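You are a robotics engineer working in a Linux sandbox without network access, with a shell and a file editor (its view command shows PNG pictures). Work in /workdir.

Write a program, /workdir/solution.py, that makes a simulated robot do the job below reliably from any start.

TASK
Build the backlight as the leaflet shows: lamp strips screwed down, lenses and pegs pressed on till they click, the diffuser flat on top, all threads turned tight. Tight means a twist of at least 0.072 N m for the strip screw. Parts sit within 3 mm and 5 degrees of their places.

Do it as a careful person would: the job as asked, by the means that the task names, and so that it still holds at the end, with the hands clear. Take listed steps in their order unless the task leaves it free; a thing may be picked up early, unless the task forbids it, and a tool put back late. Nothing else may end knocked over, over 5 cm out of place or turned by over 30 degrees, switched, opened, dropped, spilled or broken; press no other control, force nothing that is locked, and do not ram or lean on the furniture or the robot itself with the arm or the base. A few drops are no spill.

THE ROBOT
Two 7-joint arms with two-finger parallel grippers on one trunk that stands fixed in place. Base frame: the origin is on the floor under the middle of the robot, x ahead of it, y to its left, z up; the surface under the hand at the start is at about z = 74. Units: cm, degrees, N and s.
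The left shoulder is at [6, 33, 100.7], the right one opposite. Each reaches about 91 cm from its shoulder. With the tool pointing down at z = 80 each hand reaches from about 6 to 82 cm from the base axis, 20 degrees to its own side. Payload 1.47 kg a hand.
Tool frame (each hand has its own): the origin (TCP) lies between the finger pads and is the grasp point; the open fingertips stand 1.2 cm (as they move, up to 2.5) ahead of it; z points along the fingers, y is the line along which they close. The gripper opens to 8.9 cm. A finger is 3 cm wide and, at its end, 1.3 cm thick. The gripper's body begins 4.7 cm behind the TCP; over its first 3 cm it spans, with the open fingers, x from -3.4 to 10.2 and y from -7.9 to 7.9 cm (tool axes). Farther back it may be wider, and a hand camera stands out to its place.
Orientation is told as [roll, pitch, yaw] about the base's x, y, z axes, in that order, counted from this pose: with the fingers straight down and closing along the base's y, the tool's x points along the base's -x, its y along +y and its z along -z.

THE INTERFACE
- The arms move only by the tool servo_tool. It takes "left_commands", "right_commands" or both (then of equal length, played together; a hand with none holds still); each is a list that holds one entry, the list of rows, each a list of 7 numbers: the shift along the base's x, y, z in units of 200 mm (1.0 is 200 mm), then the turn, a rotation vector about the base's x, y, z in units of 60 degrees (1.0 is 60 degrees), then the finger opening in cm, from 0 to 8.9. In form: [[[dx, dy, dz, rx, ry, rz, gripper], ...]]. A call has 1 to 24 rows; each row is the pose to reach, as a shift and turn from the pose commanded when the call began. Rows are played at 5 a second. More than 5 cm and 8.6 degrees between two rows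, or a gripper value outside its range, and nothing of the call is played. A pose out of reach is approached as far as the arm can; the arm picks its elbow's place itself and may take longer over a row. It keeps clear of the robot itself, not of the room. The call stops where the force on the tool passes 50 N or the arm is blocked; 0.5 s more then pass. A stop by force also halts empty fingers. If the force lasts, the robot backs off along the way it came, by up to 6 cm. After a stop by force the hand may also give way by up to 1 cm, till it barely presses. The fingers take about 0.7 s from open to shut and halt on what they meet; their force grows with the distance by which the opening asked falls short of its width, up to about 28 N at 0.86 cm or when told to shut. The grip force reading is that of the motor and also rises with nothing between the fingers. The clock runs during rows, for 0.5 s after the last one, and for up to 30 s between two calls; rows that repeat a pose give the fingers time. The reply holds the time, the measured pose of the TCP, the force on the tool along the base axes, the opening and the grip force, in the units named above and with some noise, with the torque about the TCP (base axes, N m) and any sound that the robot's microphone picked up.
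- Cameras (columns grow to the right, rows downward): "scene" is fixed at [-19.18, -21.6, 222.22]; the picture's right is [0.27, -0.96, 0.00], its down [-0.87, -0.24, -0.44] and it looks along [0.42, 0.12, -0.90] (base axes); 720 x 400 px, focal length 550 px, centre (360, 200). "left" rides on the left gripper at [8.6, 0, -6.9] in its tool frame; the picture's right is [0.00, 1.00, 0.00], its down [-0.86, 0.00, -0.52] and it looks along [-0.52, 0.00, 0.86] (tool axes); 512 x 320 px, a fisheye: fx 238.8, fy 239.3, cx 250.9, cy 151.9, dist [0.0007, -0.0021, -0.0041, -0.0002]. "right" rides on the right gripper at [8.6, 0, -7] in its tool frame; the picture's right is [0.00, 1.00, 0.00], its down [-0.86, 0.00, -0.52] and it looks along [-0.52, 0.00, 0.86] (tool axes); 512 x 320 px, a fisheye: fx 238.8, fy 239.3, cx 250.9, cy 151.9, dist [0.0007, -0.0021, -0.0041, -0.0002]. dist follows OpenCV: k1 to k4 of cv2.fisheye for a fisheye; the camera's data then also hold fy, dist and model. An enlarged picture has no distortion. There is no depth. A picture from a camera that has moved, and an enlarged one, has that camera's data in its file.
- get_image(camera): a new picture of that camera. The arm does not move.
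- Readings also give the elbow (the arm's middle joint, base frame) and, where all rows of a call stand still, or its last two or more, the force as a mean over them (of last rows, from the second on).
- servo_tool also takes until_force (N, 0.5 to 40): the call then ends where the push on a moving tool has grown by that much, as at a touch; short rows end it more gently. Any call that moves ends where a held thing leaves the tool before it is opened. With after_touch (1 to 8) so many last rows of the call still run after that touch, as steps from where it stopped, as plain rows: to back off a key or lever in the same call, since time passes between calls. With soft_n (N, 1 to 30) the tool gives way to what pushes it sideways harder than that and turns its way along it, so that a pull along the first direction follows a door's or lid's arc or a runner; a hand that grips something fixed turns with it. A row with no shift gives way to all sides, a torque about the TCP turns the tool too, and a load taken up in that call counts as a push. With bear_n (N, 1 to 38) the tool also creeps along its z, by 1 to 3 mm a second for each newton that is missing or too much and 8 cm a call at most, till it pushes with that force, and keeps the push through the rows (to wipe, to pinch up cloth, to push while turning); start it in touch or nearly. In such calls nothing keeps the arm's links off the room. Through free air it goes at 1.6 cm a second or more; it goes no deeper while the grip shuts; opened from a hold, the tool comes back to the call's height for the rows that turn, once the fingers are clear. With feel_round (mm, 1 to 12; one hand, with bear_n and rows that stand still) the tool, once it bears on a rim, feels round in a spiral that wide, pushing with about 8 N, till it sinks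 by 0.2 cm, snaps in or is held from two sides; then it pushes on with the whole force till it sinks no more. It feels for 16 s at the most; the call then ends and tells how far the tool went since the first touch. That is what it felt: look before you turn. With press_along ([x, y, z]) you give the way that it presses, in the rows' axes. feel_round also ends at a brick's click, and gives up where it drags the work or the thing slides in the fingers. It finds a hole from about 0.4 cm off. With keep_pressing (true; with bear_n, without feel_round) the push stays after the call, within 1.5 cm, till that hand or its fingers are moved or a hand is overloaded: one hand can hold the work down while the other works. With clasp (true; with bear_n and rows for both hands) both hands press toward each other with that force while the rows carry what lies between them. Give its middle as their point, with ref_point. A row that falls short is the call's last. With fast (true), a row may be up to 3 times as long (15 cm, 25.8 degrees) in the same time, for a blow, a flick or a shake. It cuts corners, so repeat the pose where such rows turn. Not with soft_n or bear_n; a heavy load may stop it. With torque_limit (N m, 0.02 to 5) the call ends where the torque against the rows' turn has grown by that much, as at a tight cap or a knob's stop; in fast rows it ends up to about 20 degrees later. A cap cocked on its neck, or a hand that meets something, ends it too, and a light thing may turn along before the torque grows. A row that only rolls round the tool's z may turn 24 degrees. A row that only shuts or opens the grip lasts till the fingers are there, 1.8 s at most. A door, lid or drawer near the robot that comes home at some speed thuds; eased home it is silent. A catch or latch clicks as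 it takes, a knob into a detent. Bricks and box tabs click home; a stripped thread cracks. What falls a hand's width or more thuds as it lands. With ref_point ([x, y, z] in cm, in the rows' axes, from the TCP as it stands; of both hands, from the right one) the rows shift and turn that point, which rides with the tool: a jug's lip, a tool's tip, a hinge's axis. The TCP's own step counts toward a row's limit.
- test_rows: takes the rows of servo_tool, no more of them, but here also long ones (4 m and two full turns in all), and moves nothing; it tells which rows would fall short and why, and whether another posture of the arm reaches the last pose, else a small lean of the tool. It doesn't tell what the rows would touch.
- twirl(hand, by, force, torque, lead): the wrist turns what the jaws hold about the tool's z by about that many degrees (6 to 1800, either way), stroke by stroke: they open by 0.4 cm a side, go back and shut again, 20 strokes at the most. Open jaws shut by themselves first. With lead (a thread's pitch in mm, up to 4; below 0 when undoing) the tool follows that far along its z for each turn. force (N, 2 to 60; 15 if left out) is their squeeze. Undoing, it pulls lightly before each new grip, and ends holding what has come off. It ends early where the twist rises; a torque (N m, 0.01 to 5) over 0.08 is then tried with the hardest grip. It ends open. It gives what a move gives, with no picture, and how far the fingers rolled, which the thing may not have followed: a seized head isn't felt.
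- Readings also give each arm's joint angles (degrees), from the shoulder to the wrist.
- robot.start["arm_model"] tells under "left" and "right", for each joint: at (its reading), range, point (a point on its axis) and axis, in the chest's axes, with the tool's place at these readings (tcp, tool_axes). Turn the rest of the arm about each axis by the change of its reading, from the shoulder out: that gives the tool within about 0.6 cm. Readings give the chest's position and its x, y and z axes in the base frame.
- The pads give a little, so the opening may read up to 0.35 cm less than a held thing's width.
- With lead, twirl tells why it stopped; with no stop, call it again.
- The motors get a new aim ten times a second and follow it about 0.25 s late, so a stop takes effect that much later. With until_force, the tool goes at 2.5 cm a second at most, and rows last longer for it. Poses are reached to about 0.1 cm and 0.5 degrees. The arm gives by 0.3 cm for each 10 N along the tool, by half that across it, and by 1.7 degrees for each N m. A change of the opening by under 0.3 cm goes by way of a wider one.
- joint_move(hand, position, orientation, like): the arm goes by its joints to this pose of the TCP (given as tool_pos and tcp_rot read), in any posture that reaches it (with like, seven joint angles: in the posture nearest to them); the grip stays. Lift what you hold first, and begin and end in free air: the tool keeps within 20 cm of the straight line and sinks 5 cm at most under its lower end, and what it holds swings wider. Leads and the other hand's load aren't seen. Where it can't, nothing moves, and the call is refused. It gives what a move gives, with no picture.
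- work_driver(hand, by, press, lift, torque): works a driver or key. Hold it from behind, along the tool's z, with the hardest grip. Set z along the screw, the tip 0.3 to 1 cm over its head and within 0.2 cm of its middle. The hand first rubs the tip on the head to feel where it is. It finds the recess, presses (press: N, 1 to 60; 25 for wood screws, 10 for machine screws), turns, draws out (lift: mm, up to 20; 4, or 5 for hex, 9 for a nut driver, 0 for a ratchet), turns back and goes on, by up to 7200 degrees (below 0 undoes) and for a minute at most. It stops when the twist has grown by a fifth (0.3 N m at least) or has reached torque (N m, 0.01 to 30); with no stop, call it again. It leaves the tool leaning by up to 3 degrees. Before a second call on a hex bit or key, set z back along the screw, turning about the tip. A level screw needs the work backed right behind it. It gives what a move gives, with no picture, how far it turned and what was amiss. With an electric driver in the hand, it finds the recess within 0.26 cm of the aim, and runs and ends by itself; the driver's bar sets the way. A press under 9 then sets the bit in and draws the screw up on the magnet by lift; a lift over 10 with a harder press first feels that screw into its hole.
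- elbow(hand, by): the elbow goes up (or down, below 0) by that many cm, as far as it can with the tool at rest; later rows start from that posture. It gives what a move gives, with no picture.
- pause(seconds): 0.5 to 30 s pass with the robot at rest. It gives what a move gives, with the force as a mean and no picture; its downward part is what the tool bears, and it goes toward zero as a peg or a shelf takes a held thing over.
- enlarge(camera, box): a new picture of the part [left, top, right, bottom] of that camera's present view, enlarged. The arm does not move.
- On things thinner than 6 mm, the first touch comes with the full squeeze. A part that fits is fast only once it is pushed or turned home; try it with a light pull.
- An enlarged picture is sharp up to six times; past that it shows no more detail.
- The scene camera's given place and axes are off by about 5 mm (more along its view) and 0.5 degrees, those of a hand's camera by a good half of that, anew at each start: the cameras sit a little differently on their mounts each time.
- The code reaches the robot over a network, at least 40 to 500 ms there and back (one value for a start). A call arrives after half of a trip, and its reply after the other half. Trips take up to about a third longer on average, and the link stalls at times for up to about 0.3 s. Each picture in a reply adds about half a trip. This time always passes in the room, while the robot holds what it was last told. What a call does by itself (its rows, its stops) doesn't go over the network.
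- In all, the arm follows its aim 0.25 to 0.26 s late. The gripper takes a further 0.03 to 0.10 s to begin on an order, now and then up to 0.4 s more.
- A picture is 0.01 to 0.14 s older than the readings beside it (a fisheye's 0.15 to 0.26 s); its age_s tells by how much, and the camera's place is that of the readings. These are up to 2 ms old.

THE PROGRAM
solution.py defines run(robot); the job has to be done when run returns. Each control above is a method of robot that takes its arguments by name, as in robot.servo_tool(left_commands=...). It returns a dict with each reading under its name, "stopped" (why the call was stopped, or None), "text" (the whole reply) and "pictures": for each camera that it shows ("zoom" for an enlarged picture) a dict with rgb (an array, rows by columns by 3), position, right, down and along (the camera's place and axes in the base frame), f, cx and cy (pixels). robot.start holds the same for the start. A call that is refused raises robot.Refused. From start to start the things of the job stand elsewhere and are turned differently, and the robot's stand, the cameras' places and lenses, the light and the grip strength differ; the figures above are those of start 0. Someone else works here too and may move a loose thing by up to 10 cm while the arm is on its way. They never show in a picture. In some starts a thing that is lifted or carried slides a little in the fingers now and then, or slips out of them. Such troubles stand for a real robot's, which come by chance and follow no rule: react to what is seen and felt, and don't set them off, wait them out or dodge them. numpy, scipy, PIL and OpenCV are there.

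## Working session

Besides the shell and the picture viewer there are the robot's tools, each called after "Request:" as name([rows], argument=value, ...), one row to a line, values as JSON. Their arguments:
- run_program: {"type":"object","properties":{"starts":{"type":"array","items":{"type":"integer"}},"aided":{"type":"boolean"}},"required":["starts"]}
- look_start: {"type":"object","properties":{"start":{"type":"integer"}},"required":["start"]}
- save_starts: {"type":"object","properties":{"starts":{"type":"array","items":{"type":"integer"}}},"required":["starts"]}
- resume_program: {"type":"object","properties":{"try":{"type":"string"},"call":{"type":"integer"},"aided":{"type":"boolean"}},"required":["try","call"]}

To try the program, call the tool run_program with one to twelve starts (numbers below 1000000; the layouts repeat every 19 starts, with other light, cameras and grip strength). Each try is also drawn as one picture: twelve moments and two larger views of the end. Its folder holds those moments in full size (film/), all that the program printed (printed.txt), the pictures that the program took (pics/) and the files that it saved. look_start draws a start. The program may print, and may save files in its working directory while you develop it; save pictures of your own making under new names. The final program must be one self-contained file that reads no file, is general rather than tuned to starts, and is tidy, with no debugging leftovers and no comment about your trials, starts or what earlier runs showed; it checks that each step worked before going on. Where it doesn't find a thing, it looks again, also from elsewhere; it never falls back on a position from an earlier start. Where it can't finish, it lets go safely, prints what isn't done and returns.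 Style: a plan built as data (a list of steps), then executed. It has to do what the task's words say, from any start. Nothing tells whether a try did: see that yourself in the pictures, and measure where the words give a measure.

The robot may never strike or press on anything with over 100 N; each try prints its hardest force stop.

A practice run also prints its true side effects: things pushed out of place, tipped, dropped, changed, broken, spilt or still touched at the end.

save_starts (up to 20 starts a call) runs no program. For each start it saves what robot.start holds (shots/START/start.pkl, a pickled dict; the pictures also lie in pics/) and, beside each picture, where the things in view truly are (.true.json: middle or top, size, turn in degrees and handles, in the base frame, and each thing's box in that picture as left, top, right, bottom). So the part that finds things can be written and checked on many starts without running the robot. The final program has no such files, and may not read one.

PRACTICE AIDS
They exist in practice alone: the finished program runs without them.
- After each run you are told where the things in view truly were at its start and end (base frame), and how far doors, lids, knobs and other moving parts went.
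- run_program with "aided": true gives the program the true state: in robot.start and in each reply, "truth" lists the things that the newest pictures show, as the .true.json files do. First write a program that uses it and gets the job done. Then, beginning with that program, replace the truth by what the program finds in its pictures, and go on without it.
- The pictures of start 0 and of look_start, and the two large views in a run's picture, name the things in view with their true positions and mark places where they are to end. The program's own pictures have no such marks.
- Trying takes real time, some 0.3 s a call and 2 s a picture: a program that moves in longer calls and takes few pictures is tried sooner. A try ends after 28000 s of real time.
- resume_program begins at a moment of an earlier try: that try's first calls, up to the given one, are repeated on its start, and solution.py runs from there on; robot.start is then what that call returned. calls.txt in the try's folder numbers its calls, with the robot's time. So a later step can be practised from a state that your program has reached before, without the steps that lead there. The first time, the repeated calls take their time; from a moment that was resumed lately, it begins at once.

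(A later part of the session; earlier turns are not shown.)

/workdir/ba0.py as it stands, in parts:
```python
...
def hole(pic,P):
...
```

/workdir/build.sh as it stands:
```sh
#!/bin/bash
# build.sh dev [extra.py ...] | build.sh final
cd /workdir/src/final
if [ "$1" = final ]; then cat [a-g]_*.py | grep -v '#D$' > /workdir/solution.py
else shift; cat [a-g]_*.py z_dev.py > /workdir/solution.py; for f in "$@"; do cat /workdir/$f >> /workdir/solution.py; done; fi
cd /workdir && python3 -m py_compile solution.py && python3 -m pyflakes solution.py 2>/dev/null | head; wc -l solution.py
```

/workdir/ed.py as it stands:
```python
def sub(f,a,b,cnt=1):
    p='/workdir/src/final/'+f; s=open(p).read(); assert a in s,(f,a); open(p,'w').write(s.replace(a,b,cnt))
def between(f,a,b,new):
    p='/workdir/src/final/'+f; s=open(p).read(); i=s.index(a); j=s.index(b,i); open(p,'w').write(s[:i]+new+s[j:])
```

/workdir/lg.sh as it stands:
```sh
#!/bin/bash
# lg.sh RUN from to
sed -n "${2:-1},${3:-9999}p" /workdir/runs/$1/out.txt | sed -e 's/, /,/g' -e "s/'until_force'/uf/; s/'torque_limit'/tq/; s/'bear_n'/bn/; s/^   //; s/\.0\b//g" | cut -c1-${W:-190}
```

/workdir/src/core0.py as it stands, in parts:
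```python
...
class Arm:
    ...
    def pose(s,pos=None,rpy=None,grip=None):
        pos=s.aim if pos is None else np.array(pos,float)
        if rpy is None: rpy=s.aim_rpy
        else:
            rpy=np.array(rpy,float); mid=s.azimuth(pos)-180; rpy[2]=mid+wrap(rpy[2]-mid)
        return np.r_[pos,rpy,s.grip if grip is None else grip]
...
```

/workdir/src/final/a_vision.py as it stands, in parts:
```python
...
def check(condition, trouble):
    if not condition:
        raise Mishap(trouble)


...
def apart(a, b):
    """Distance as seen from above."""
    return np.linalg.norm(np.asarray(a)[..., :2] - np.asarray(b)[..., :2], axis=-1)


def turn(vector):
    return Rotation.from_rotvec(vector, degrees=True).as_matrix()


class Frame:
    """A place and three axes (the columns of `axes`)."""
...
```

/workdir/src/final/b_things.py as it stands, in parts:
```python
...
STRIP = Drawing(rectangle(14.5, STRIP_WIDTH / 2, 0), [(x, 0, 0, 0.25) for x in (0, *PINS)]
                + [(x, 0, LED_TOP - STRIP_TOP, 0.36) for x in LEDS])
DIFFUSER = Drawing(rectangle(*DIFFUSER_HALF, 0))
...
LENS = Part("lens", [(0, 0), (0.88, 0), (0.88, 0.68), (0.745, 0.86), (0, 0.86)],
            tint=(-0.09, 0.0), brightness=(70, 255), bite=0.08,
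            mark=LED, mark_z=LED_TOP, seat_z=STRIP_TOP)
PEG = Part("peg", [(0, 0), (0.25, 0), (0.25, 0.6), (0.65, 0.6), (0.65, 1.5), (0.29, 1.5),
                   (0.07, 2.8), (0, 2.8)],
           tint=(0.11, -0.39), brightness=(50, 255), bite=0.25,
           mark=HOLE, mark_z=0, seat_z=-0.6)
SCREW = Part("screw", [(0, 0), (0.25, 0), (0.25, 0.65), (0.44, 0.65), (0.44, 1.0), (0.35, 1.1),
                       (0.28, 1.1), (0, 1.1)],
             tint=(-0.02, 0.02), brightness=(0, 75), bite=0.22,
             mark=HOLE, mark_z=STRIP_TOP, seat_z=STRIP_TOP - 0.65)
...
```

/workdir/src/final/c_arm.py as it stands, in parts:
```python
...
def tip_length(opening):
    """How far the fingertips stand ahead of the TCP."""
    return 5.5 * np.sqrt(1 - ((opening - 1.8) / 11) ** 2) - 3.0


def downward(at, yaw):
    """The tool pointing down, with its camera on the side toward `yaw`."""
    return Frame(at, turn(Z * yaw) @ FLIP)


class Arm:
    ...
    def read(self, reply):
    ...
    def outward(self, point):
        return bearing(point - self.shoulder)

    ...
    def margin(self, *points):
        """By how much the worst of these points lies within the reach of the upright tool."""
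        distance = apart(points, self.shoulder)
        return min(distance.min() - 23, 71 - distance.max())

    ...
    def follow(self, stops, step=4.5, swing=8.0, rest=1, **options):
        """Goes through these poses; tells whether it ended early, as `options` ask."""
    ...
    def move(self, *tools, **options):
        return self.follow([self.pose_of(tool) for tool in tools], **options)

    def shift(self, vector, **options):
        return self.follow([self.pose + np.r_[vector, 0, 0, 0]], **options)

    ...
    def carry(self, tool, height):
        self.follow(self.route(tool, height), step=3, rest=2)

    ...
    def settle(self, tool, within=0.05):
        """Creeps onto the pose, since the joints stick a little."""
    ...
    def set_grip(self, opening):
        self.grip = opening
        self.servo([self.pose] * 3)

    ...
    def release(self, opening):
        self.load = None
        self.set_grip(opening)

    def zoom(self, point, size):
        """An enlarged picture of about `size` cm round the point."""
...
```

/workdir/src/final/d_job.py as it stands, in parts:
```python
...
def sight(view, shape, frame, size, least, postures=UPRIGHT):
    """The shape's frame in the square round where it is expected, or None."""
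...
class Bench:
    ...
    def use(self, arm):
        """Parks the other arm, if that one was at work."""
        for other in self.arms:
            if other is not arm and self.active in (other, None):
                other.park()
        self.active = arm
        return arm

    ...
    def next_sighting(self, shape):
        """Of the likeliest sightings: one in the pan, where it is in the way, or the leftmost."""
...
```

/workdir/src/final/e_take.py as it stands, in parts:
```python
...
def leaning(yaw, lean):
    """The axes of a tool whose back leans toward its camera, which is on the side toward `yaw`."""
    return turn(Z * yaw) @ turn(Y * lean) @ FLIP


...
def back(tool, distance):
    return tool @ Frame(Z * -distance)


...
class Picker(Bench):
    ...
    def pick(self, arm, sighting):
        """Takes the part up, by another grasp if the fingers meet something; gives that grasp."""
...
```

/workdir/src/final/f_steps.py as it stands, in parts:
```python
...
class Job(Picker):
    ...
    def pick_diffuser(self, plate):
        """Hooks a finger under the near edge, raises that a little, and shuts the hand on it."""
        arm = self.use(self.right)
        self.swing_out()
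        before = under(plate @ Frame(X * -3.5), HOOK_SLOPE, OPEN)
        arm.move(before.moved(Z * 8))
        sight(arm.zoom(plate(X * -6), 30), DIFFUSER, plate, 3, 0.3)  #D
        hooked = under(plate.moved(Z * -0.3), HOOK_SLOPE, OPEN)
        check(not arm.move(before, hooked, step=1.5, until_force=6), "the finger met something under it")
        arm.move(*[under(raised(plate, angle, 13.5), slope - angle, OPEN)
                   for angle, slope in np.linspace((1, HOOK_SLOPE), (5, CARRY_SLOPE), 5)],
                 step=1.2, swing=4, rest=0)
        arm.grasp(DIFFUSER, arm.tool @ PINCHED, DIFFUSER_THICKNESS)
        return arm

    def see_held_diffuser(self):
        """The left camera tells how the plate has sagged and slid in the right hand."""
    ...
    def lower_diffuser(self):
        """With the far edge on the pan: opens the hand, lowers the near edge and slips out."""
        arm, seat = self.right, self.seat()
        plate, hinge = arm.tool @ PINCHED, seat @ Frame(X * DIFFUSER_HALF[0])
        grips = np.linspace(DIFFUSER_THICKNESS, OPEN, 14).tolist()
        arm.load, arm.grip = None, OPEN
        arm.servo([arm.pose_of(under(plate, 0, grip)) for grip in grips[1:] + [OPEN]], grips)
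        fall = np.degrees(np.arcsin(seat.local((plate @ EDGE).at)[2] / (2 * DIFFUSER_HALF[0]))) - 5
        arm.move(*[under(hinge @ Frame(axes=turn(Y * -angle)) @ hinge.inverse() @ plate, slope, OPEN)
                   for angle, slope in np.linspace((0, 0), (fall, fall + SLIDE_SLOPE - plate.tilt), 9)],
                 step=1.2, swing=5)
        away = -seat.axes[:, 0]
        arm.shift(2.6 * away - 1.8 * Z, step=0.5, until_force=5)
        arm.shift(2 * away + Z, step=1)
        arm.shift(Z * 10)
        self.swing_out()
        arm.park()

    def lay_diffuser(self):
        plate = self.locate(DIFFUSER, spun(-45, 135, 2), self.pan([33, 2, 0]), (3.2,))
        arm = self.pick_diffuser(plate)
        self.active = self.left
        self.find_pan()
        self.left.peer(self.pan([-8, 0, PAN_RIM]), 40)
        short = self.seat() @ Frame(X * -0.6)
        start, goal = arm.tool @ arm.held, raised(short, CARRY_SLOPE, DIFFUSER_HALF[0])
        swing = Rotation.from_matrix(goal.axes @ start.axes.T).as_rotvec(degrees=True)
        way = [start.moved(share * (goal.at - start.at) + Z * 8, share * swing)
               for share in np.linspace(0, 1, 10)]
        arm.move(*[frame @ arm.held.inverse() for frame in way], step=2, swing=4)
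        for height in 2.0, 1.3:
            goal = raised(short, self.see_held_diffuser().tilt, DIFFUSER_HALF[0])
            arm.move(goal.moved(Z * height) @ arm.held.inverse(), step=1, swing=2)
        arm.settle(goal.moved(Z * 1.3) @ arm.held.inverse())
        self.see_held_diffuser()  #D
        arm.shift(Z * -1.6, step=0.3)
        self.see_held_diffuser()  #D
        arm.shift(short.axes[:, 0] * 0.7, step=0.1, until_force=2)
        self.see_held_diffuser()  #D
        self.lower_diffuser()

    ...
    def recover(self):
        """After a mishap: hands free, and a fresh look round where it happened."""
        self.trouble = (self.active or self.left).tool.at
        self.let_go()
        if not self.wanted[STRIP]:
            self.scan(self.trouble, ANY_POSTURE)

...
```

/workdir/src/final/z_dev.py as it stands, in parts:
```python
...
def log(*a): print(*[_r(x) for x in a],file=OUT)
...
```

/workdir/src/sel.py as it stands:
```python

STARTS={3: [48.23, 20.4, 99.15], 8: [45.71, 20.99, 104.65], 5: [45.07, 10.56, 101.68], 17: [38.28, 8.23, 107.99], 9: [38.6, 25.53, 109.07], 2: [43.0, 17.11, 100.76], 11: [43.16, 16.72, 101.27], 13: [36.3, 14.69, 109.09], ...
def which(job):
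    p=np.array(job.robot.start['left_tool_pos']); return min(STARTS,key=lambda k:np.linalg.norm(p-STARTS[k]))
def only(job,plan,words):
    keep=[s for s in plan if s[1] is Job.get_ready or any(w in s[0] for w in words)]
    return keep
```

Request:
run_program(starts=[1,2,6,14], aided=true)

```text
start 1: the program ran to its end; ended at 186 s after 90 calls; force stops 0; side effects: none; picture: runs/023_start1/film.png
truly, at the start (base frame, cm): backlight pan middle [39.3, -5.4, 76.0], turned -92.0 degrees; diffuser plate middle [42.7, -38.1, 77.1], turned -177.0 degrees; lamp strip middle [44.8, 35.7, 76.1], turned 0.0 degrees; lamp strip middle [44.8, 32.3, 76.1], turned 0.0 degrees; strip screw middle [56.2, 0.3, 74.5], turned -38.0 degrees; lamp lens middle [42.9, 28.9, 74.8], turned 131.0 degrees; lamp lens middle [57.9, 6.5, 74.4], turned 131.0 degrees; lamp lens middle [50.9, 41.0, 74.4], turned -19.0 degrees; lamp lens middle [56.9, 11.2, 74.4], turned -135.0 degrees; lamp lens middle [61.8, 30.5, 74.4], turned -32.0 degrees; lamp lens middle [27.5, 34.0, 74.4], turned -130.0 degrees; lamp lens middle [62.8, 26.0, 74.4], turned -67.0 degrees; lamp lens middle [57.8, 39.6, 74.4], turned 11.0 degrees; support peg middle [46.3, 41.0, 75.4], turned -58.0 degrees; support peg middle [32.0, 39.7, 75.4], turned 138.0 degrees; support peg middle [42.4, 24.2, 75.8], turned 96.0 degrees
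truly, at the end (base frame, cm): backlight pan middle [39.3, -5.4, 76.0], turned -92.0 degrees; diffuser plate middle [39.3, -5.3, 77.3], turned -92.0 degrees; lamp strip middle [44.8, 35.7, 76.1], turned 0.0 degrees; lamp strip middle [44.8, 32.3, 76.1], turned 0.0 degrees; strip screw middle [65.7, 12.2, 74.9], turned 58.0 degrees; strip screw middle [56.2, 0.3, 74.5], turned -38.0 degrees; lamp lens middle [42.9, 28.9, 74.8], turned 131.0 degrees; lamp lens middle [57.9, 6.5, 74.4], turned 131.0 degrees; lamp lens middle [50.9, 41.0, 74.4], turned -19.0 degrees; lamp lens middle [56.9, 11.2, 74.4], turned -135.0 degrees; lamp lens middle [61.8, 30.5, 74.4], turned -32.0 degrees; lamp lens middle [27.5, 34.0, 74.4], turned -130.0 degrees; lamp lens middle [62.8, 26.0, 74.4], turned -67.0 degrees; lamp lens middle [57.8, 39.6, 74.4], turned 11.0 degrees; support peg middle [46.3, 41.0, 75.4], turned -58.0 degrees; support peg middle [32.0, 39.7, 75.4], turned 138.0 degrees

start 2: the program ran to its end; ended at 197 s after 104 calls; force stops 0; side effects: none; picture: runs/023_start2/film.png
truly, at the start (base frame, cm): backlight pan middle [39.0, -15.4, 76.0], turned -95.0 degrees; diffuser plate middle [40.8, -48.0, 77.1], turned -180.0 degrees; lamp strip middle [39.8, 25.7, 76.1], turned 0.0 degrees; lamp strip middle [39.8, 22.3, 76.1], turned 0.0 degrees; strip screw middle [37.6, 12.1, 74.9], turned -92.0 degrees; lamp lens middle [34.6, 29.5, 74.4], turned 29.0 degrees; lamp lens middle [21.9, 2.2, 74.4], turned 93.0 degrees; lamp lens middle [56.7, 10.0, 74.4], turned 69.0 degrees; lamp lens middle [54.8, -6.3, 74.4], turned 103.0 degrees; lamp lens middle [23.2, -1.9, 74.4], turned -164.0 degrees; lamp lens middle [47.5, 31.0, 74.4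], turned -47.0 degrees; lamp lens middle [48.0, 19.9, 74.8], turned -157.0 degrees; lamp lens middle [55.4, -19.2, 74.4], turned 132.0 degrees; support peg middle [57.5, 23.9, 75.4], turned -76.0 degrees; support peg middle [22.2, 21.9, 75.4], turned -60.0 degrees; support peg middle [57.8, 1.2, 75.4], turned -152.0 degrees
truly, at the end (base frame, cm): backlight pan middle [39.0, -15.4, 76.0], turned -95.0 degrees; diffuser plate middle [40.8, -48.0, 77.1], turned -180.0 degrees; lamp strip middle [39.8, 25.7, 76.1], turned 0.0 degrees; lamp strip middle [39.8, 22.3, 76.1], turned 0.0 degrees; lamp lens middle [34.6, 29.5, 74.4], turned 29.0 degrees; lamp lens middle [21.9, 2.2, 74.4], turned 93.0 degrees; lamp lens middle [56.7, 10.0, 74.4], turned 69.0 degrees; lamp lens middle [54.8, -6.3, 74.4], turned 103.0 degrees; lamp lens middle [23.2, -1.9, 74.4], turned -164.0 degrees; lamp lens middle [47.5, 31.0, 74.4], turned -47.0 degrees; lamp lens middle [48.0, 19.9, 74.8], turned -157.0 degrees; lamp lens middle [55.4, -19.2, 74.4], turned 132.0 degrees; support peg middle [57.5, 23.9, 75.4], turned -76.0 degrees; support peg middle [22.2, 21.9, 75.4], turned -60.0 degrees; support peg middle [57.8, 1.2, 75.4], turned -152.0 degrees; support peg middle [39.4, -10.9, 75.8], turned 56.0 degrees

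start 6: the program ran to its end; ended at 205 s after 93 calls; force stops 0; side effects: none; picture: runs/023_start6/film.png
truly, at the start (base frame, cm): backlight pan middle [47.3, -16.0, 76.0], turned -90.0 degrees; diffuser plate middle [47.5, -48.5, 77.1], turned 174.0 degrees; lamp strip middle [49.8, 25.7, 76.1], turned 0.0 degrees; lamp strip middle [49.8, 22.3, 76.1], turned 0.0 degrees; lamp lens middle [68.5, 9.5, 74.4], turned 134.0 degrees; lamp lens middle [49.5, 13.6, 74.8], turned -73.0 degrees; lamp lens middle [61.9, 1.7, 74.4], turned -124.0 degrees; lamp lens middle [66.2, -6.9, 74.4], turned 35.0 degrees; lamp lens middle [42.0, 13.9, 74.8], turned 67.0 degrees; lamp lens middle [40.0, 29.6, 74.4], turned -72.0 degrees; lamp lens middle [32.9, 1.0, 74.4], turned 17.0 degrees; lamp lens middle [35.1, 18.9, 74.8], turned 91.0 degrees; support peg middle [32.2, -3.5, 75.4], turned -112.0 degrees; support peg middle [65.6, -14.1, 75.4], turned 124.0 degrees; support peg middle [66.5, 15.2, 75.4], turned 124.0 degrees; support peg middle [65.7, -27.7, 75.4], turned 0.0 degrees
truly, at the end (base frame, cm): backlight pan middle [47.3, -16.0, 76.0], turned -90.0 degrees; diffuser plate middle [47.3, -16.0, 77.3], turned -90.0 degrees; lamp strip middle [49.8, 25.7, 76.1], turned 0.0 degrees; lamp strip middle [49.8, 22.3, 76.1], turned 0.0 degrees; strip screw middle [64.5, -2.8, 74.5], turned -153.0 degrees; lamp lens middle [68.5, 9.5, 74.4], turned 134.0 degrees; lamp lens middle [49.5, 13.6, 74.8], turned -73.0 degrees; lamp lens middle [61.9, 1.7, 74.4], turned -124.0 degrees; lamp lens middle [66.2, -6.9, 74.4], turned 35.0 degrees; lamp lens middle [42.0, 13.9, 74.8], turned 67.0 degrees; lamp lens middle [40.0, 29.6, 74.4],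 turned -72.0 degrees; lamp lens middle [32.9, 1.0, 74.4], turned 17.0 degrees; lamp lens middle [35.1, 18.9, 74.8], turned 91.0 degrees; support peg middle [32.2, -3.5, 75.4], turned -112.0 degrees; support peg middle [65.6, -14.1, 75.4], turned 124.0 degrees; support peg middle [66.5, 15.2, 75.4], turned 124.0 degrees

start 14: the program ran to its end; ended at 194 s after 97 calls; force stops 0; side effects: none; picture: runs/023_start14/film.png
truly, at the start (base frame, cm): backlight pan middle [40.2, -22.0, 76.0], turned -86.0 degrees; diffuser plate middle [45.8, -53.0, 77.1], turned -180.0 degrees; lamp strip middle [44.8, 20.7, 76.1], turned 0.0 degrees; lamp strip middle [44.8, 17.3, 76.1], turned 0.0 degrees; strip screw middle [41.9, 26.3, 74.5], turned -164.0 degrees; lamp lens middle [45.6, 25.3, 74.4], turned -122.0 degrees; lamp lens middle [37.3, 24.6, 74.4], turned -166.0 degrees; lamp lens middle [44.9, 14.3, 74.8], turned -25.0 degrees; lamp lens middle [56.5, -3.5, 74.4], turned 122.0 degrees; lamp lens middle [32.9, 13.7, 74.8], turned -133.0 degrees; lamp lens middle [58.8, 23.7, 74.4], turned -101.0 degrees; lamp lens middle [46.3, 8.4, 74.8], turned 8.0 degrees; lamp lens middle [32.3, 1.4, 74.8], turned -101.0 degrees; support peg middle [62.4, 13.2, 74.6], turned 89.0 degrees; support peg middle [55.9, -23.9, 75.4], turned 0.0 degrees; support peg middle [59.8, -19.3, 75.4], turned 170.0 degrees
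truly, at the end (base frame, cm): backlight pan middle [40.2, -22.0, 76.0], turned -86.0 degrees; diffuser plate middle [40.1, -21.9, 77.3], turned -86.0 degrees; lamp strip middle [44.8, 20.7, 76.1], turned 0.0 degrees; lamp strip middle [44.8, 17.3, 76.1], turned 0.0 degrees; strip screw middle [58.4, 2.2, 74.9], turned -153.0 degrees; strip screw middle [41.9, 26.3, 74.5], turned -164.0 degrees; lamp lens middle [45.6, 25.3, 74.4], turned -122.0 degrees; lamp lens middle [37.3, 24.6, 74.4], turned -166.0 degrees; lamp lens middle [44.9, 14.3, 74.8], turned -25.0 degrees; lamp lens middle [56.5, -3.5, 74.4], turned 122.0 degrees; lamp lens middle [32.9, 13.7, 74.8], turned -133.0 degrees; lamp lens middle [58.8, 23.7, 74.4], turned -101.0 degrees; lamp lens middle [46.3, 8.4, 74.8], turned 8.0 degrees; lamp lens middle [32.3, 1.4, 74.8], turned -101.0 degrees; support peg middle [62.4, 13.2, 74.6], turned 89.0 degrees; support peg middle [55.9, -23.9, 75.4], turned 0.0 degrees
```

```bash
cd /workdir; W=200 ./lg.sh 023_start1 | awk '/== lay/{n++} n>=1' | grep -v "sight HOLE\|scan \|settled"; ./lg.sh 023_start2 | tail -14
```

```text
== lay the diffuser on top ()
locate DIFFUSER [15] [0.98] [42.81,-38.11,77.22] y3.3 t0 TRUE [42.7,-38.1] [77,77.2] -177 0
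D [25.38,-43.9,88.37,-63.9,-16.8,-235.9] w 8.88 0.1 [0.01,0,-0.02] [([42.7,-38.1,77.1],-177,0,[77,77.2])]
sight DIFFUSER [17] [0.91] [42.66,-38.04,77.22] y3.3 t0 d [-0.14,0.07,0] TRUE [42.7,-38.1] [77,77.2] -177 0
> r {uf: 6} [28.92,-43.6,79.91,-63.9,-17.4,-235.7] F [-0.5,-0.3,-1] w 8.88 
D [28.92,-43.6,79.91,-63.9,-17.4,-235.7] w 8.88 0.1 [0.03,0.03,-0.01] [([42.7,-38.1,77.1],-177,0,[77,77.2])]
D [27.74,-43.79,83.83,-79.3,-7.2,-232.7] w 8.88 0 [-0.01,-0.06,-0.01] [([43.1,-38.1,78.1],-177,5,[76.4,79.8])]
D [27.73,-43.78,83.81,-78.9,-7.4,-232.7] w 0.19 24.6 [-0.08,0.23,-0.03] [([44.7,-37.6,79.4],-178,14,[74.9,84])]
grasp 0.19 0.2 [-5.5,0,17.39]
locate PAN [21] [0.85] [39.28,-5.35,74.9] y-91.9 t0 TRUE [39.3,-5.4] [74,78] -92 0
sight PAN_MARKS [22] [0.95] [39.28,-5.36,74.9] y-91.8 t0 d [0,-0.01,0] TRUE [39.3,-5.4] [74,78] -92 0
D [35.63,-35.34,92.77,-79.5,-7.2,-182] w 0.19 25.1 [-0.31,0.06,-0.01] [([41.6,-18.2,88.5],-127,14,[84.2,92.9])] [41.29,-18.43,88.94] 53.66 12.71
D [44.22,-22.56,93.2,-79.4,-7.5,-147.5] w 0.19 24.3 [-0.3,-0.06,-0.01] [([39.5,-5.1,88.9],-93,14,[84.5,93.3])] [39.29,-5.44,89.31] 88.21 12.96
sight DIFFUSER [25] [0.85] [39.48,-5.16,89.31] y87.3 t13 d [0.2,0.28,0] TRUE [39.5,-5.1] [84.5,93.3] -93 14
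sight DIFFUSER [25] [0.63] [39.78,-4.19,88.13] y86.2 t17 d [0.51,1.56,0] TRUE [39.5,-5.1] [84.5,93.3] -93 14
sight DIFFUSER [25] [0.52] [39,-3.07,86.98] y89.5 t21 d [-0.26,3.08,0] TRUE [39.5,-5.1] [84.5,93.3] -93 14
held plate DIFFUSER [25] [0.86] [39.48,-4.98,89.06] y87.2 t14 d [0.19,0.45,-0.25] TRUE [39.5,-5.1] [84.5,93.3] -93 14
D [44.31,-22.97,87.76,-79.4,-8.1,-146.6] w 0.19 24.9 [-0.32,-0.08,0.01] [([39.2,-5.6,83.4],-92,14,[79,87.8])] [39.25,-5.49,83.56] 88.27 14.27
sight DIFFUSER [27] [0.85] [39.23,-5.47,83.56] y88.4 t14 d [-0.02,0.02,0] TRUE [39.2,-5.6] [79,87.8] -92 14
sight DIFFUSER [27] [0.66] [39.35,-2.07,82.39] y88.2 t18 d [0.11,3.76,0]
sight DIFFUSER [27] [0.52] [39.88,-3.28,81.25] y85.6 t22 d [0.65,2.98,0] TRUE [39.2,-5.6] [79,87.8] -92 14
held plate DIFFUSER [27] [0.85] [39.23,-5.51,83.59] y88.4 t14 d [-0.02,-0.02,0.03] TRUE [39.2,-5.6] [79,87.8] -92 14
D [44.33,-22.94,87.15,-79.4,-8.1,-146.6] w 0.19 24.4 [-0.3,-0.07,0] [([39.3,-5.6,82.8],-92,14,[78.4,87.2])] [39.25,-5.48,82.98] 88.39 14.06
D [44.28,-22.9,87.11,-79.3,-7.7,-147.2] w 0.19 24.8 [-0.29,-0.07,0.04] [([39.4,-5.5,82.8],-92,14,[78.4,87.2])] [39.41,-5.38,82.95] 87.71 13.92
D [44.31,-22.92,87.2,-79.3,-7.8,-146.6] w 0.19 24 [-0.27,-0.08,0.02] [([39.2,-5.5,82.8],-92,14,[78.4,87.3])] [39.25,-5.45,83.03] 88.33 13.97
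sight DIFFUSER [31] [0.85] [39.23,-5.44,83.03] y88.3 t14 d [-0.02,0.01,0] TRUE [39.2,-5.5] [78.4,87.3] -92 14
sight DIFFUSER [31] [0.68] [39.34,-1.98,81.86] y88.2 t18 d [0.1,3.81,0]
sight DIFFUSER [31] [0.53] [39.86,-3.22,80.71] y85.4 t22 d [0.63,2.98,0] TRUE [39.2,-5.5] [78.4,87.3] -92 14
held plate DIFFUSER [31] [0.85] [39.23,-5.42,83.01] y88.3 t14 d [-0.02,0.03,-0.02] TRUE [39.2,-5.5] [78.4,87.3] -92 14
D [44.32,-22.94,85.52,-79.5,-7.9,-146.5] w 0.19 25.1 [-0.07,-0.03,-0.01] [([39.3,-5.5,81.4],-92,14,[77.2,85.6])] [39.21,-5.44,81.38] 88.42 13.99
sight DIFFUSER [33] [0.84] [39.24,-5.36,81.38] y88.4 t14 d [0.03,0.08,0] TRUE [39.3,-5.5] [77.2,85.6] -92 14
sight DIFFUSER [33] [0.66] [39.38,-1.45,80.21] y88 t18 d [0.19,4.32,0]
sight DIFFUSER [33] [0.51] [39.85,-2.24,79.06] y85.8 t22 d [0.67,3.95,0]
held plate DIFFUSER [33] [0.77] [39.46,-4.77,81.87] y88.4 t13 d [0.25,0.67,0.49] TRUE [39.3,-5.5] [77.2,85.6] -92 14
> r {uf: 2} [44.26,-22.24,85.53,-79.3,-7.9,-146.6] F [-0.3,0.5,-1.8] w 0.19 
D [44.26,-22.24,85.53,-79.3,-7.9,-146.6] w 0.19 24.3 [-0.07,-0.03,-0.02] [([39.2,-4.8,81.4],-92,14,[77.2,85.6])] [39.43,-4.08,81.82] 88.33 13.29
sight DIFFUSER [35] [0.82] [39.41,-4.66,81.82] y88.1 t13 d [-0.02,-0.58,0] TRUE [39.2,-4.8] [77.2,85.6] -92 14
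sight DIFFUSER [35] [0.71] [39.47,-3.75,80.64] y88.3 t17 d [0.13,0.63,0] TRUE [39.2,-4.8] [77.2,85.6] -92 14
sight DIFFUSER [35] [0.53] [38.96,-2.72,79.49] y90.8 t21 d [-0.28,2.05,0] TRUE [39.2,-4.8] [77.2,85.6] -92 14
held plate DIFFUSER [35] [0.83] [39.22,-4.67,81.67] y88.3 t13 d [-0.21,-0.59,-0.15] TRUE [39.2,-4.8] [77.2,85.6] -92 14
D [43.63,-20.29,89.58,-79.2,-8,-146.7] w 8.91 0.1 [-0.01,-0.01,0.01] [([39.3,-4.9,81.4],-92,14,[77.2,85.6])]
D [43.62,-19.05,82.46,-45.7,-26.4,-156.7] w 8.91 0 [0.01,0,-0.02] [([39.2,-5.2,78.7],-92,5,[77.2,80.2])]
> r {uf: 5} [43.61,-21.2,81.23,-45.4,-26.3,-156.9] F [0,-2.8,3.9] w 8.94 STOP
D [43.61,-21.2,81.23,-45.4,-26.3,-156.9] w 8.94 0.1 [-0.21,-0.06,-0.03] [([39.3,-5.3,77.3],-92,0,[77.2,77.4])]
D [43.48,-22.95,82.13,-45.8,-26.2,-156.6] w 8.88 0.1 [0.02,-0.05,0] [([39.3,-5.3,77.3],-92,0,[77.2,77.4])]
D [43.48,-22.97,92.12,-45.7,-26.2,-156.6] w 8.88 0.1 [0,0,0.02] [([39.3,-5.3,77.3],-92,0,[77.2,77.4])]
-- done; call 82 t 166 rt 208
== seat the diffuser between the guides ()
sight DIFFUSER [41] [0.91] [39.18,-5.24,77.42] y88.3 t0 d [-0.1,0.12,0] TRUE [39.3,-5.3] [77.2,77.4] -92 0
> l {uf: 2} [39.31,-5.28,78.62,0,0.2,-2] F [-0.2,-0.3,-0.1] w 8.89 STOP
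seat [0.11,0.1,0] 0.16 -0
-- done; call 87 t 177.9 rt 220
> l {uf: 15} [39.34,-5.28,86.69,0,0.2,-2] F [-0.1,0.7,-0.9] w 8.89 
> r {uf: 3} [39.92,-1.5,88.59,-2.6,44.9,-91.8] F [-0.4,0.3,-0.3] w 2.13 
settled 1 [0.01,0.06,0.03,-0.17,0.15,-0.09]
grasp 1.33 1.3 [-0.07,-0,2.27]
sight HOLE [21] [0.97] [39.38,-10.89,74.9] y0 t0 d [0.04,-0.04,0]
sight peg [22] [-0.38] [39.11,-10.7,79.14] y85.9 t0 d [0,0.04,0]
held peg [22] [-0.38] [39.11,-10.7,79.14] y85.9 t0 d [0,0.04,0]
> r {uf: 3} [39.53,-10.89,78.59,0.1,-0.1,84.8] F [0.2,-0.4,0.1] w 1.33 
settled 5 [0.02,-0.07,-0.01,0.2,-0.1,-0.16]
> r {uf: 3} [39.43,-10.87,78.11,-0.2,0.1,85.1] F [0.1,-0.3,0] w 1.33 STOP
touch [0.05,-0.01,0.49]
> r {bn: 8} [39.43,-10.86,77.73,-0.2,0.1,85.1] F [-3.4,-1.6,5.8] w 1.33  heard: snap
pressed [0.05,-0,0.11]
-- done; call 101 t 188.1 rt 217
> r {uf: 15} [39.29,-10.87,84.5,-0.2,0.1,85.1] F [0.1,0.1,-0.7] w 2.1 
```

```bash
cd /workdir && python3 - <<'E'
from ed import *
sub('f_steps.py','arm.shift(2.6 * away - 1.8 * Z, step=0.5, until_force=5)','arm.shift(2.6 * away - Z, step=0.5, until_force=5)')
sub('f_steps.py','''        self.see_held_diffuser()  #D
''','',3)
sub('f_steps.py','''        sight(arm.zoom(plate(X * -6), 30), DIFFUSER, plate, 3, 0.3)  #D
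''','''        near = sight(arm.zoom(plate(X * -6), 30), DIFFUSER, plate, 3, 0.5)
        check(near and apart(near.at, plate.at) < 0.7, "it was moved while the hand came")
''')
E
cat > src/t3.py <<'E'
ATTEMPTS=3
def truth_of(arm,word,at):
    T=[t for t in arm.zoom(at,5).picture['truth'] if word in t['name']]
    return [(t['centre'],t['yaw'],t['tilt'],t['foot_top_z']) for t in T if apart(t['centre'],at)<3]
def dev_tight(job,arm,hole):
    log('TIGHT',truth_of(arm,'screw',hole))
    first=arm.outward(hole)+60
    arm.follow([np.r_[arm.pose[:5],first]],swing=23); arm.settle(downward(hole+Z*(tip_length(1)+0.1),first))
    arm.set_grip(0); M=[]
    for k in range(8):
        arm.follow([np.r_[hole[:2],arm.pose[2:5],first-(0,3,6,10,15,30,60,90)[k]]],rest=3)
        M.append(arm.reply[arm.side+'_moment'][2])
    log('TIGHT M',M,'grip',arm.reply[arm.side+'_grip_force'],np.array(arm.reply[arm.side+'_contact_force']))
    arm.set_grip(1.7); log('TIGHT',truth_of(arm,'screw',hole))
    if job.wanted[SCREW]==0:
        r=arm.robot.twirl(hand=arm.side,by=60,force=28,torque=0.12,lead=0.8); arm.read(r); log('TIGHT',r['text'][:400].replace('\n','|'))
        log('TIGHT',truth_of(arm,'screw',hole))
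def shove(job,dx,dy,yaw):
    seat=job.seat; job.seat=lambda: seat()@Frame([dx,dy,0],turn(Z*yaw))
    try: job.lay_diffuser()
    finally: job.seat=seat
def upset(job,part,lean):
    s=job.next_sighting(part); arm=job.use(job.right if job.right.margin(s.frame.at)>0 else job.left); job.pick(arm,s)
    at=job.pan([6,0,0]); ax=leaning(arm.outward(at),lean)
    arm.carry(Frame(at+Z*3-ax@arm.held.at,ax),job.clear_height); arm.release(5); arm.move(back(arm.tool,4))
    job.trouble=at; job.recover()
def dev_filter(job,plan):
    k=which(job); log('START',k)
    if k in (7,8):
        job.wanted[LENS]=job.wanted[PEG]=0
        return plan[:7]
    if k in (0,12):
        job.wanted[SCREW]=job.wanted[PEG]=0
        return plan[:3]+[('upset',upset,(LENS,-80))]+plan[7:9]+[('upset',upset,(LENS,-50))]+plan[9:15]
    job.wanted[STRIP]=job.wanted[SCREW]=job.wanted[LENS]=0
    return plan[:1]+[('shove',shove,{9:(0,0.8,0),13:(-1.5,-1,4)}[k]),plan[-1]]
E
./build.sh dev src/sel.py src/t3.py
```

```text
1541 solution.py
```

Request:
run_program(starts=[7,8,0,12,9,13], aided=true)

```text
start 7: the program ran to its end; ended at 218 s after 76 calls; force stops 0; side effects: none; picture: runs/024_start7/film.png
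truly, at the start (base frame, cm): backlight pan middle [42.1, -14.8, 76.0], turned -90.0 degrees; diffuser plate middle [42.3, -48.8, 77.1], turned 169.0 degrees; lamp strip middle [44.8, 25.7, 76.1], turned 0.0 degrees; lamp strip middle [44.8, 22.3, 76.1], turned 0.0 degrees; lamp lens middle [27.1, 24.0, 74.4], turned -79.0 degrees; lamp lens middle [60.1, -1.7, 74.4], turned -90.0 degrees; lamp lens middle [27.3, 8.0, 74.4], turned 72.0 degrees; lamp lens middle [51.2, 30.7, 74.4], turned 159.0 degrees; lamp lens middle [31.1, 10.4, 74.8], turned -92.0 degrees; lamp lens middle [33.5, 29.5, 74.4], turned 32.0 degrees; lamp lens middle [60.6, -21.7, 74.4], turned -64.0 degrees; lamp lens middle [60.9, -7.8, 74.4], turned 42.0 degrees; support peg middle [32.3, 16.6, 75.8], turned 71.0 degrees; support peg middle [27.2, -10.1, 75.4], turned -7.0 degrees; support peg middle [39.6, 17.8, 75.8], turned -112.0 degrees; support peg middle [27.1, -5.4, 75.4], turned 157.0 degrees
truly, at the end (base frame, cm): backlight pan middle [42.1, -14.8, 76.0], turned -90.0 degrees; diffuser plate middle [42.3, -48.8, 77.1], turned 169.0 degrees; lamp strip middle [40.9, -14.5, 75.4], turned -90.0 degrees; lamp strip middle [44.8, 22.3, 76.1], turned 0.0 degrees; lamp lens middle [27.1, 24.0, 74.4], turned -79.0 degrees; lamp lens middle [60.1, -1.7, 74.4], turned -90.0 degrees; lamp lens middle [27.3, 8.0, 74.4], turned 72.0 degrees; lamp lens middle [51.2, 30.7, 74.4], turned 159.0 degrees; lamp lens middle [31.1, 10.4, 74.8], turned -92.0 degrees; lamp lens middle [33.5, 29.5, 74.4], turned 32.0 degrees; lamp lens middle [60.6, -21.7, 74.4], turned -64.0 degrees; lamp lens middle [60.9, -7.8, 74.4], turned 42.0 degrees; support peg middle [32.3, 16.6, 75.8], turned 71.0 degrees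; support peg middle [27.2, -10.1, 75.4], turned -7.0 degrees; support peg middle [39.6, 17.8, 75.8], turned -112.0 degrees; support peg middle [27.1, -5.4, 75.4], turned 157.0 degrees
lay a lamp strip on its pins: the strip has slid in the fingers
lay a lamp strip on its pins: the fingers did not shut on the thing as they should
lay a lamp strip on its pins: the fingers did not shut on the thing as they should
Not done: lay a lamp strip on its pins
Not done: lay a lamp strip on its pins
Not done: start a screw
Not done: turn it tight
Not done: start a screw
Not done: turn it tight

start 8: the program ran to its end; ended at 215 s after 88 calls; force stops 0; side effects: none; picture: runs/024_start8/film.png
truly, at the start (base frame, cm): backlight pan middle [37.3, -21.0, 76.0], turned -90.0 degrees; diffuser plate middle [39.6, -51.9, 77.1], turned -180.0 degrees; lamp strip middle [39.8, 20.7, 76.1], turned 0.0 degrees; lamp strip middle [39.8, 17.3, 76.1], turned 0.0 degrees; strip screw middle [24.6, 24.4, 74.5], turned -72.0 degrees; lamp lens middle [26.5, 3.2, 74.8], turned -118.0 degrees; lamp lens middle [30.4, 15.3, 74.8], turned 103.0 degrees; lamp lens middle [40.9, 8.8, 74.8], turned 66.0 degrees; lamp lens middle [56.4, -4.6, 74.4], turned -144.0 degrees; lamp lens middle [30.6, 27.3, 74.4], turned 143.0 degrees; lamp lens middle [57.7, 17.2, 74.4], turned -17.0 degrees; lamp lens middle [53.6, -28.8, 74.4], turned 26.0 degrees; lamp lens middle [51.7, -3.4, 74.4], turned -48.0 degrees; support peg middle [23.0, -5.5, 75.4], turned 63.0 degrees; support peg middle [56.2, -11.4, 75.4], turned -95.0 degrees; support peg middle [43.4, 24.5, 75.4], turned -18.0 degrees
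truly, at the end (base frame, cm): backlight pan middle [37.3, -21.0, 76.0], turned -90.0 degrees; diffuser plate middle [39.6, -51.9, 77.1], turned -180.0 degrees; lamp strip middle [37.2, -20.9, 75.4], turned -91.0 degrees; lamp strip middle [39.8, 17.3, 76.1], turned 0.0 degrees; strip screw middle [24.6, 24.4, 74.5], turned -72.0 degrees; lamp lens middle [26.5, 3.2, 74.8], turned -118.0 degrees; lamp lens middle [30.4, 15.3, 74.8], turned 103.0 degrees; lamp lens middle [40.9, 8.8, 74.8], turned 66.0 degrees; lamp lens middle [56.4, -4.6, 74.4], turned -144.0 degrees; lamp lens middle [30.6, 27.3, 74.4], turned 143.0 degrees; lamp lens middle [57.7, 17.2, 74.4], turned -17.0 degrees; lamp lens middle [53.6, -28.8, 74.4], turned 26.0 degrees; lamp lens middle [51.7, -3.4, 74.4], turned -48.0 degrees; support peg middle [23.0, -5.5, 75.4], turned 63.0 degrees; support peg middle [56.2, -11.4, 75.4], turned -95.0 degrees; support peg middle [43.4, 24.5, 75.4], turned -18.0 degrees
lay a lamp strip on its pins: the strip has slid in the fingers
lay a lamp strip on its pins: the fingers did not shut on the thing as they should
lay a lamp strip on its pins: the fingers did not shut on the thing as they should
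Not done: lay a lamp strip on its pins
Not done: lay a lamp strip on its pins
Not done: start a screw
Not done: turn it tight
Not done: start a screw
Not done: turn it tight

start 0: the program ran to its end; ended at 287 s after 113 calls; force stops 0; side effects: none; picture: runs/024_start0/film.png
truly, at the start (base frame, cm): backlight pan middle [37.3, -11.0, 76.0], turned -90.0 degrees; diffuser plate middle [38.9, -43.9, 77.1], turned 172.0 degrees; lamp strip middle [39.8, 30.7, 76.1], turned 0.0 degrees; lamp strip middle [39.8, 27.3, 76.1], turned 0.0 degrees; strip screw middle [28.8, 34.3, 74.5], turned -133.0 degrees; strip screw middle [26.6, 12.7, 74.9], turned 28.0 degrees; lamp lens middle [49.5, 34.4, 74.4], turned 59.0 degrees; lamp lens middle [23.0, -7.0, 74.4], turned -157.0 degrees; lamp lens middle [43.4, 34.0, 74.4], turned -55.0 degrees; lamp lens middle [45.9, 9.3, 74.4], turned -82.0 degrees; lamp lens middle [31.5, 23.8, 74.8], turned 164.0 degrees; lamp lens middle [22.7, 0.4, 74.4], turned 117.0 degrees; lamp lens middle [22.4, 18.4, 74.4], turned -49.0 degrees; lamp lens middle [54.0, -2.3, 74.4], turned 121.0 degrees; support peg middle [58.5, 6.6, 75.4], turned -50.0 degrees; support peg middle [56.8, 29.6, 75.4], turned 64.0 degrees
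truly, at the end (base frame, cm): backlight pan middle [37.3, -11.0, 76.0], turned -90.0 degrees; diffuser plate middle [38.9, -43.9, 77.1], turned 172.0 degrees; lamp strip middle [41.8, -11.0, 75.4], turned -90.0 degrees; lamp strip middle [37.9, -11.1, 75.4], turned -90.0 degrees; strip screw middle [28.8, 34.3, 74.5], turned -133.0 degrees; strip screw middle [26.6, 12.7, 74.9], turned 28.0 degrees; lamp lens middle [49.5, 34.4, 74.4], turned 59.0 degrees; lamp lens middle [23.0, -7.0, 74.4], turned -157.0 degrees; lamp lens middle [43.4, 34.0, 74.4], turned -55.0 degrees; lamp lens middle [45.9, 9.3, 74.4], turned -82.0 degrees; lamp lens middle [31.5, 23.8, 74.8], turned 164.0 degrees; lamp lens middle [22.7, 0.4, 74.4], turned 117.0 degrees; lamp lens middle [22.4, 18.4, 74.4], turned -49.0 degrees; lamp lens middle [54.0, -2.3, 74.4], turned 121.0 degrees; support peg middle [58.5, 6.6, 75.4], turned -50.0 degrees; support peg middle [56.8, 29.6, 75.4], turned 64.0 degrees
lay a lamp strip on its pins: the strip has slid in the fingers
lay a lamp strip on its pins: the fingers did not shut on the thing as they should
lay a lamp strip on its pins: the fingers did not shut on the thing as they should
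Not done: lay a lamp strip on its pins
Not done: upset
Not done: press a lens on
Not done: press a lens on
Not done: upset
Not done: press a lens on
Not done: press a lens on
Not done: press a lens on
Not done: press a lens on
Not done: press a lens on
Not done: press a lens on

start 12: the program ran to its end; ended at 232 s after 81 calls; force stops 0; side effects: none; picture: runs/024_start12/film.png
truly, at the start (base frame, cm): backlight pan middle [38.2, -15.7, 76.0], turned -87.0 degrees; diffuser plate middle [38.0, -47.1, 77.1], turned -180.0 degrees; lamp strip middle [39.8, 25.7, 76.1], turned 0.0 degrees; lamp strip middle [39.8, 22.3, 76.1], turned 0.0 degrees; strip screw middle [34.6, 12.1, 74.9], turned 6.0 degrees; lamp lens middle [33.7, 17.8, 74.8], turned -80.0 degrees; lamp lens middle [33.7, 30.0, 74.4], turned -111.0 degrees; lamp lens middle [28.6, 29.5, 74.4], turned -86.0 degrees; lamp lens middle [60.2, 12.2, 75.2], turned 180.0 degrees; lamp lens middle [27.3, 13.5, 74.8], turned 90.0 degrees; lamp lens middle [46.9, 30.7, 74.4], turned 59.0 degrees; lamp lens middle [56.6, -3.0, 74.4], turned 25.0 degrees; lamp lens middle [22.1, 14.1, 74.4], turned 11.0 degrees; support peg middle [30.3, 16.5, 75.8], turned 146.0 degrees; support peg middle [52.6, -16.4, 75.4], turned -80.0 degrees; support peg middle [60.4, 20.1, 75.8], turned -140.0 degrees
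truly, at the end (base frame, cm): backlight pan middle [38.2, -15.7, 76.0], turned -87.0 degrees; diffuser plate middle [38.0, -47.1, 77.1], turned -180.0 degrees; lamp strip middle [38.8, -15.7, 75.4], turned -88.0 degrees; lamp strip middle [39.9, 22.2, 76.1], turned 0.0 degrees; lamp lens middle [33.7, 17.8, 74.8], turned -80.0 degrees; lamp lens middle [33.7, 30.0, 74.4], turned -111.0 degrees; lamp lens middle [28.6, 29.5, 74.4], turned -86.0 degrees; lamp lens middle [60.2, 12.2, 75.2], turned 180.0 degrees; lamp lens middle [27.3, 13.5, 74.8], turned 90.0 degrees; lamp lens middle [46.9, 30.7, 74.4], turned 59.0 degrees; lamp lens middle [56.6, -3.0, 74.4], turned 25.0 degrees; lamp lens middle [22.1, 14.1, 74.4], turned 11.0 degrees; support peg middle [30.3, 16.5, 75.8], turned 146.0 degrees; support peg middle [52.6, -16.4, 75.4], turned -80.0 degrees; support peg middle [60.4, 20.1, 75.8], turned -140.0 degrees; support peg middle [27.0, 9.0, 75.8], turned -121.0 degrees
lay a lamp strip on its pins: the strip has slid in the fingers
lay a lamp strip on its pins: the fingers did not shut on the thing as they should
lay a lamp strip on its pins: the fingers did not shut on the thing as they should
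Not done: lay a lamp strip on its pins
Not done: lay a lamp strip on its pins
Not done: upset
Not done: press a lens on
Not done: press a lens on
Not done: upset
Not done: press a lens on
Not done: press a lens on
Not done: press a lens on
Not done: press a lens on
Not done: press a lens on
Not done: press a lens on

start 9: the program ran to its end; ended at 432 s after 192 calls; force stops 0; side effects: none; picture: runs/024_start9/film.png
truly, at the start (base frame, cm): backlight pan middle [46.4, -15.3, 76.0], turned -90.0 degrees; diffuser plate middle [46.9, -48.9, 77.1], turned 177.0 degrees; lamp strip middle [49.8, 25.7, 76.1], turned 0.0 degrees; lamp strip middle [49.8, 22.3, 76.1], turned 0.0 degrees; lamp lens middle [37.1, 11.0, 74.8], turned 107.0 degrees; lamp lens middle [62.7, -14.7, 74.4], turned -155.0 degrees; lamp lens middle [48.9, 19.9, 74.8], turned 110.0 degrees; lamp lens middle [39.9, 30.1, 74.4], turned 3.0 degrees; lamp lens middle [32.4, 0.0, 74.4], turned -23.0 degrees; lamp lens middle [32.2, 13.0, 74.4], turned -35.0 degrees; lamp lens middle [37.4, 20.1, 74.8], turned -18.0 degrees; lamp lens middle [50.1, 29.6, 74.4], turned 140.0 degrees; support peg middle [63.0, 6.9, 75.8], turned -18.0 degrees; support peg middle [58.4, 29.5, 75.4], turned 34.0 degrees; support peg middle [65.7, 5.7, 76.2], turned 89.0 degrees; support peg middle [61.1, -8.6, 75.4], turned 102.0 degrees
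truly, at the end (base frame, cm): backlight pan middle [46.5, -15.2, 76.0], turned -90.0 degrees; diffuser plate middle [45.8, -15.2, 77.7], turned -90.0 degrees; lamp strip middle [49.8, 25.7, 76.1], turned 0.0 degrees; lamp strip middle [49.8, 22.3, 76.1], turned 0.0 degrees; strip screw middle [64.2, -9.0, 74.5], turned -180.0 degrees; lamp lens middle [37.1, 11.0, 74.8], turned 107.0 degrees; lamp lens middle [62.7, -14.7, 74.4], turned -155.0 degrees; lamp lens middle [48.9, 19.9, 74.8], turned 110.0 degrees; lamp lens middle [39.9, 30.1, 74.4], turned 3.0 degrees; lamp lens middle [32.4, 0.0, 74.4], turned -23.0 degrees; lamp lens middle [32.2, 13.0, 74.4], turned -35.0 degrees; lamp lens middle [37.4, 20.1, 74.8], turned -18.0 degrees; lamp lens middle [50.1, 29.6, 74.4], turned 140.0 degrees; support peg middle [63.0, 6.9, 75.8], turned -18.0 degrees; support peg middle [58.4, 29.5, 75.4], turned 34.0 degrees; support peg middle [65.7, 5.7, 76.2], turned 89.0 degrees
seat the diffuser between the guides: it does not drop between the guides
seat the diffuser between the guides: it does not drop between the guides
seat the diffuser between the guides: it does not drop between the guides
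Not done: seat the diffuser between the guides

start 13: the program ran to its end; ended at 206 s after 95 calls; force stops 0; side effects: sk blower tipped; sk blower was pushed out of place; picture: runs/024_start13/film.png
truly, at the start (base frame, cm): backlight pan middle [42.3, -21.0, 76.0], turned -90.0 degrees; diffuser plate middle [44.3, -52.9, 77.1], turned 177.0 degrees; lamp strip middle [44.8, 20.7, 76.1], turned 0.0 degrees; lamp strip middle [44.8, 17.3, 76.1], turned 0.0 degrees; strip screw middle [38.0, 26.3, 74.5], turned 100.0 degrees; lamp lens middle [32.5, 7.8, 74.8], turned -40.0 degrees; lamp lens middle [31.3, 2.3, 74.8], turned 123.0 degrees; lamp lens middle [49.7, 25.7, 74.4], turned -73.0 degrees; lamp lens middle [43.8, 8.4, 74.8], turned -105.0 degrees; lamp lens middle [27.4, -0.6, 74.4], turned -168.0 degrees; lamp lens middle [30.7, 13.1, 74.8], turned -154.0 degrees; lamp lens middle [63.6, -4.8, 74.4], turned 158.0 degrees; lamp lens middle [59.8, -21.4, 74.4], turned 103.0 degrees; support peg middle [27.0, 3.9, 75.4], turned 88.0 degrees; support peg middle [43.3, 24.6, 75.4], turned 24.0 degrees; support peg middle [27.3, -17.9, 75.4], turned -24.0 degrees
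truly, at the end (base frame, cm): backlight pan middle [42.3, -20.9, 76.0], turned -90.0 degrees; diffuser plate middle [43.4, -22.4, 77.7], turned -85.0 degrees; lamp strip middle [44.8, 20.7, 76.1], turned 0.0 degrees; lamp strip middle [44.8, 17.3, 76.1], turned 0.0 degrees; lamp lens middle [32.5, 7.8, 74.8], turned -40.0 degrees; lamp lens middle [31.3, 2.3, 74.8], turned 123.0 degrees; lamp lens middle [49.7, 25.7, 74.4], turned -73.0 degrees; lamp lens middle [43.8, 8.4, 74.8], turned -105.0 degrees; lamp lens middle [27.4, -0.6, 74.4], turned -168.0 degrees; lamp lens middle [30.7, 13.1, 74.8], turned -154.0 degrees; lamp lens middle [63.6, -4.8, 74.4], turned 158.0 degrees; lamp lens middle [59.8, -21.4, 74.4], turned 103.0 degrees; support peg middle [27.0, 3.9, 75.4], turned 88.0 degrees; support peg middle [43.3, 24.6, 75.4], turned 24.0 degrees; support peg middle [27.3, -17.9, 75.4], turned -24.0 degrees; support peg middle [56.4, -9.4, 75.4], turned 157.0 degrees
seat the diffuser between the guides: the left arm fell short
seat the diffuser between the guides: the left arm fell short
seat the diffuser between the guides: the left arm fell short
Not done: seat the diffuser between the guides
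```

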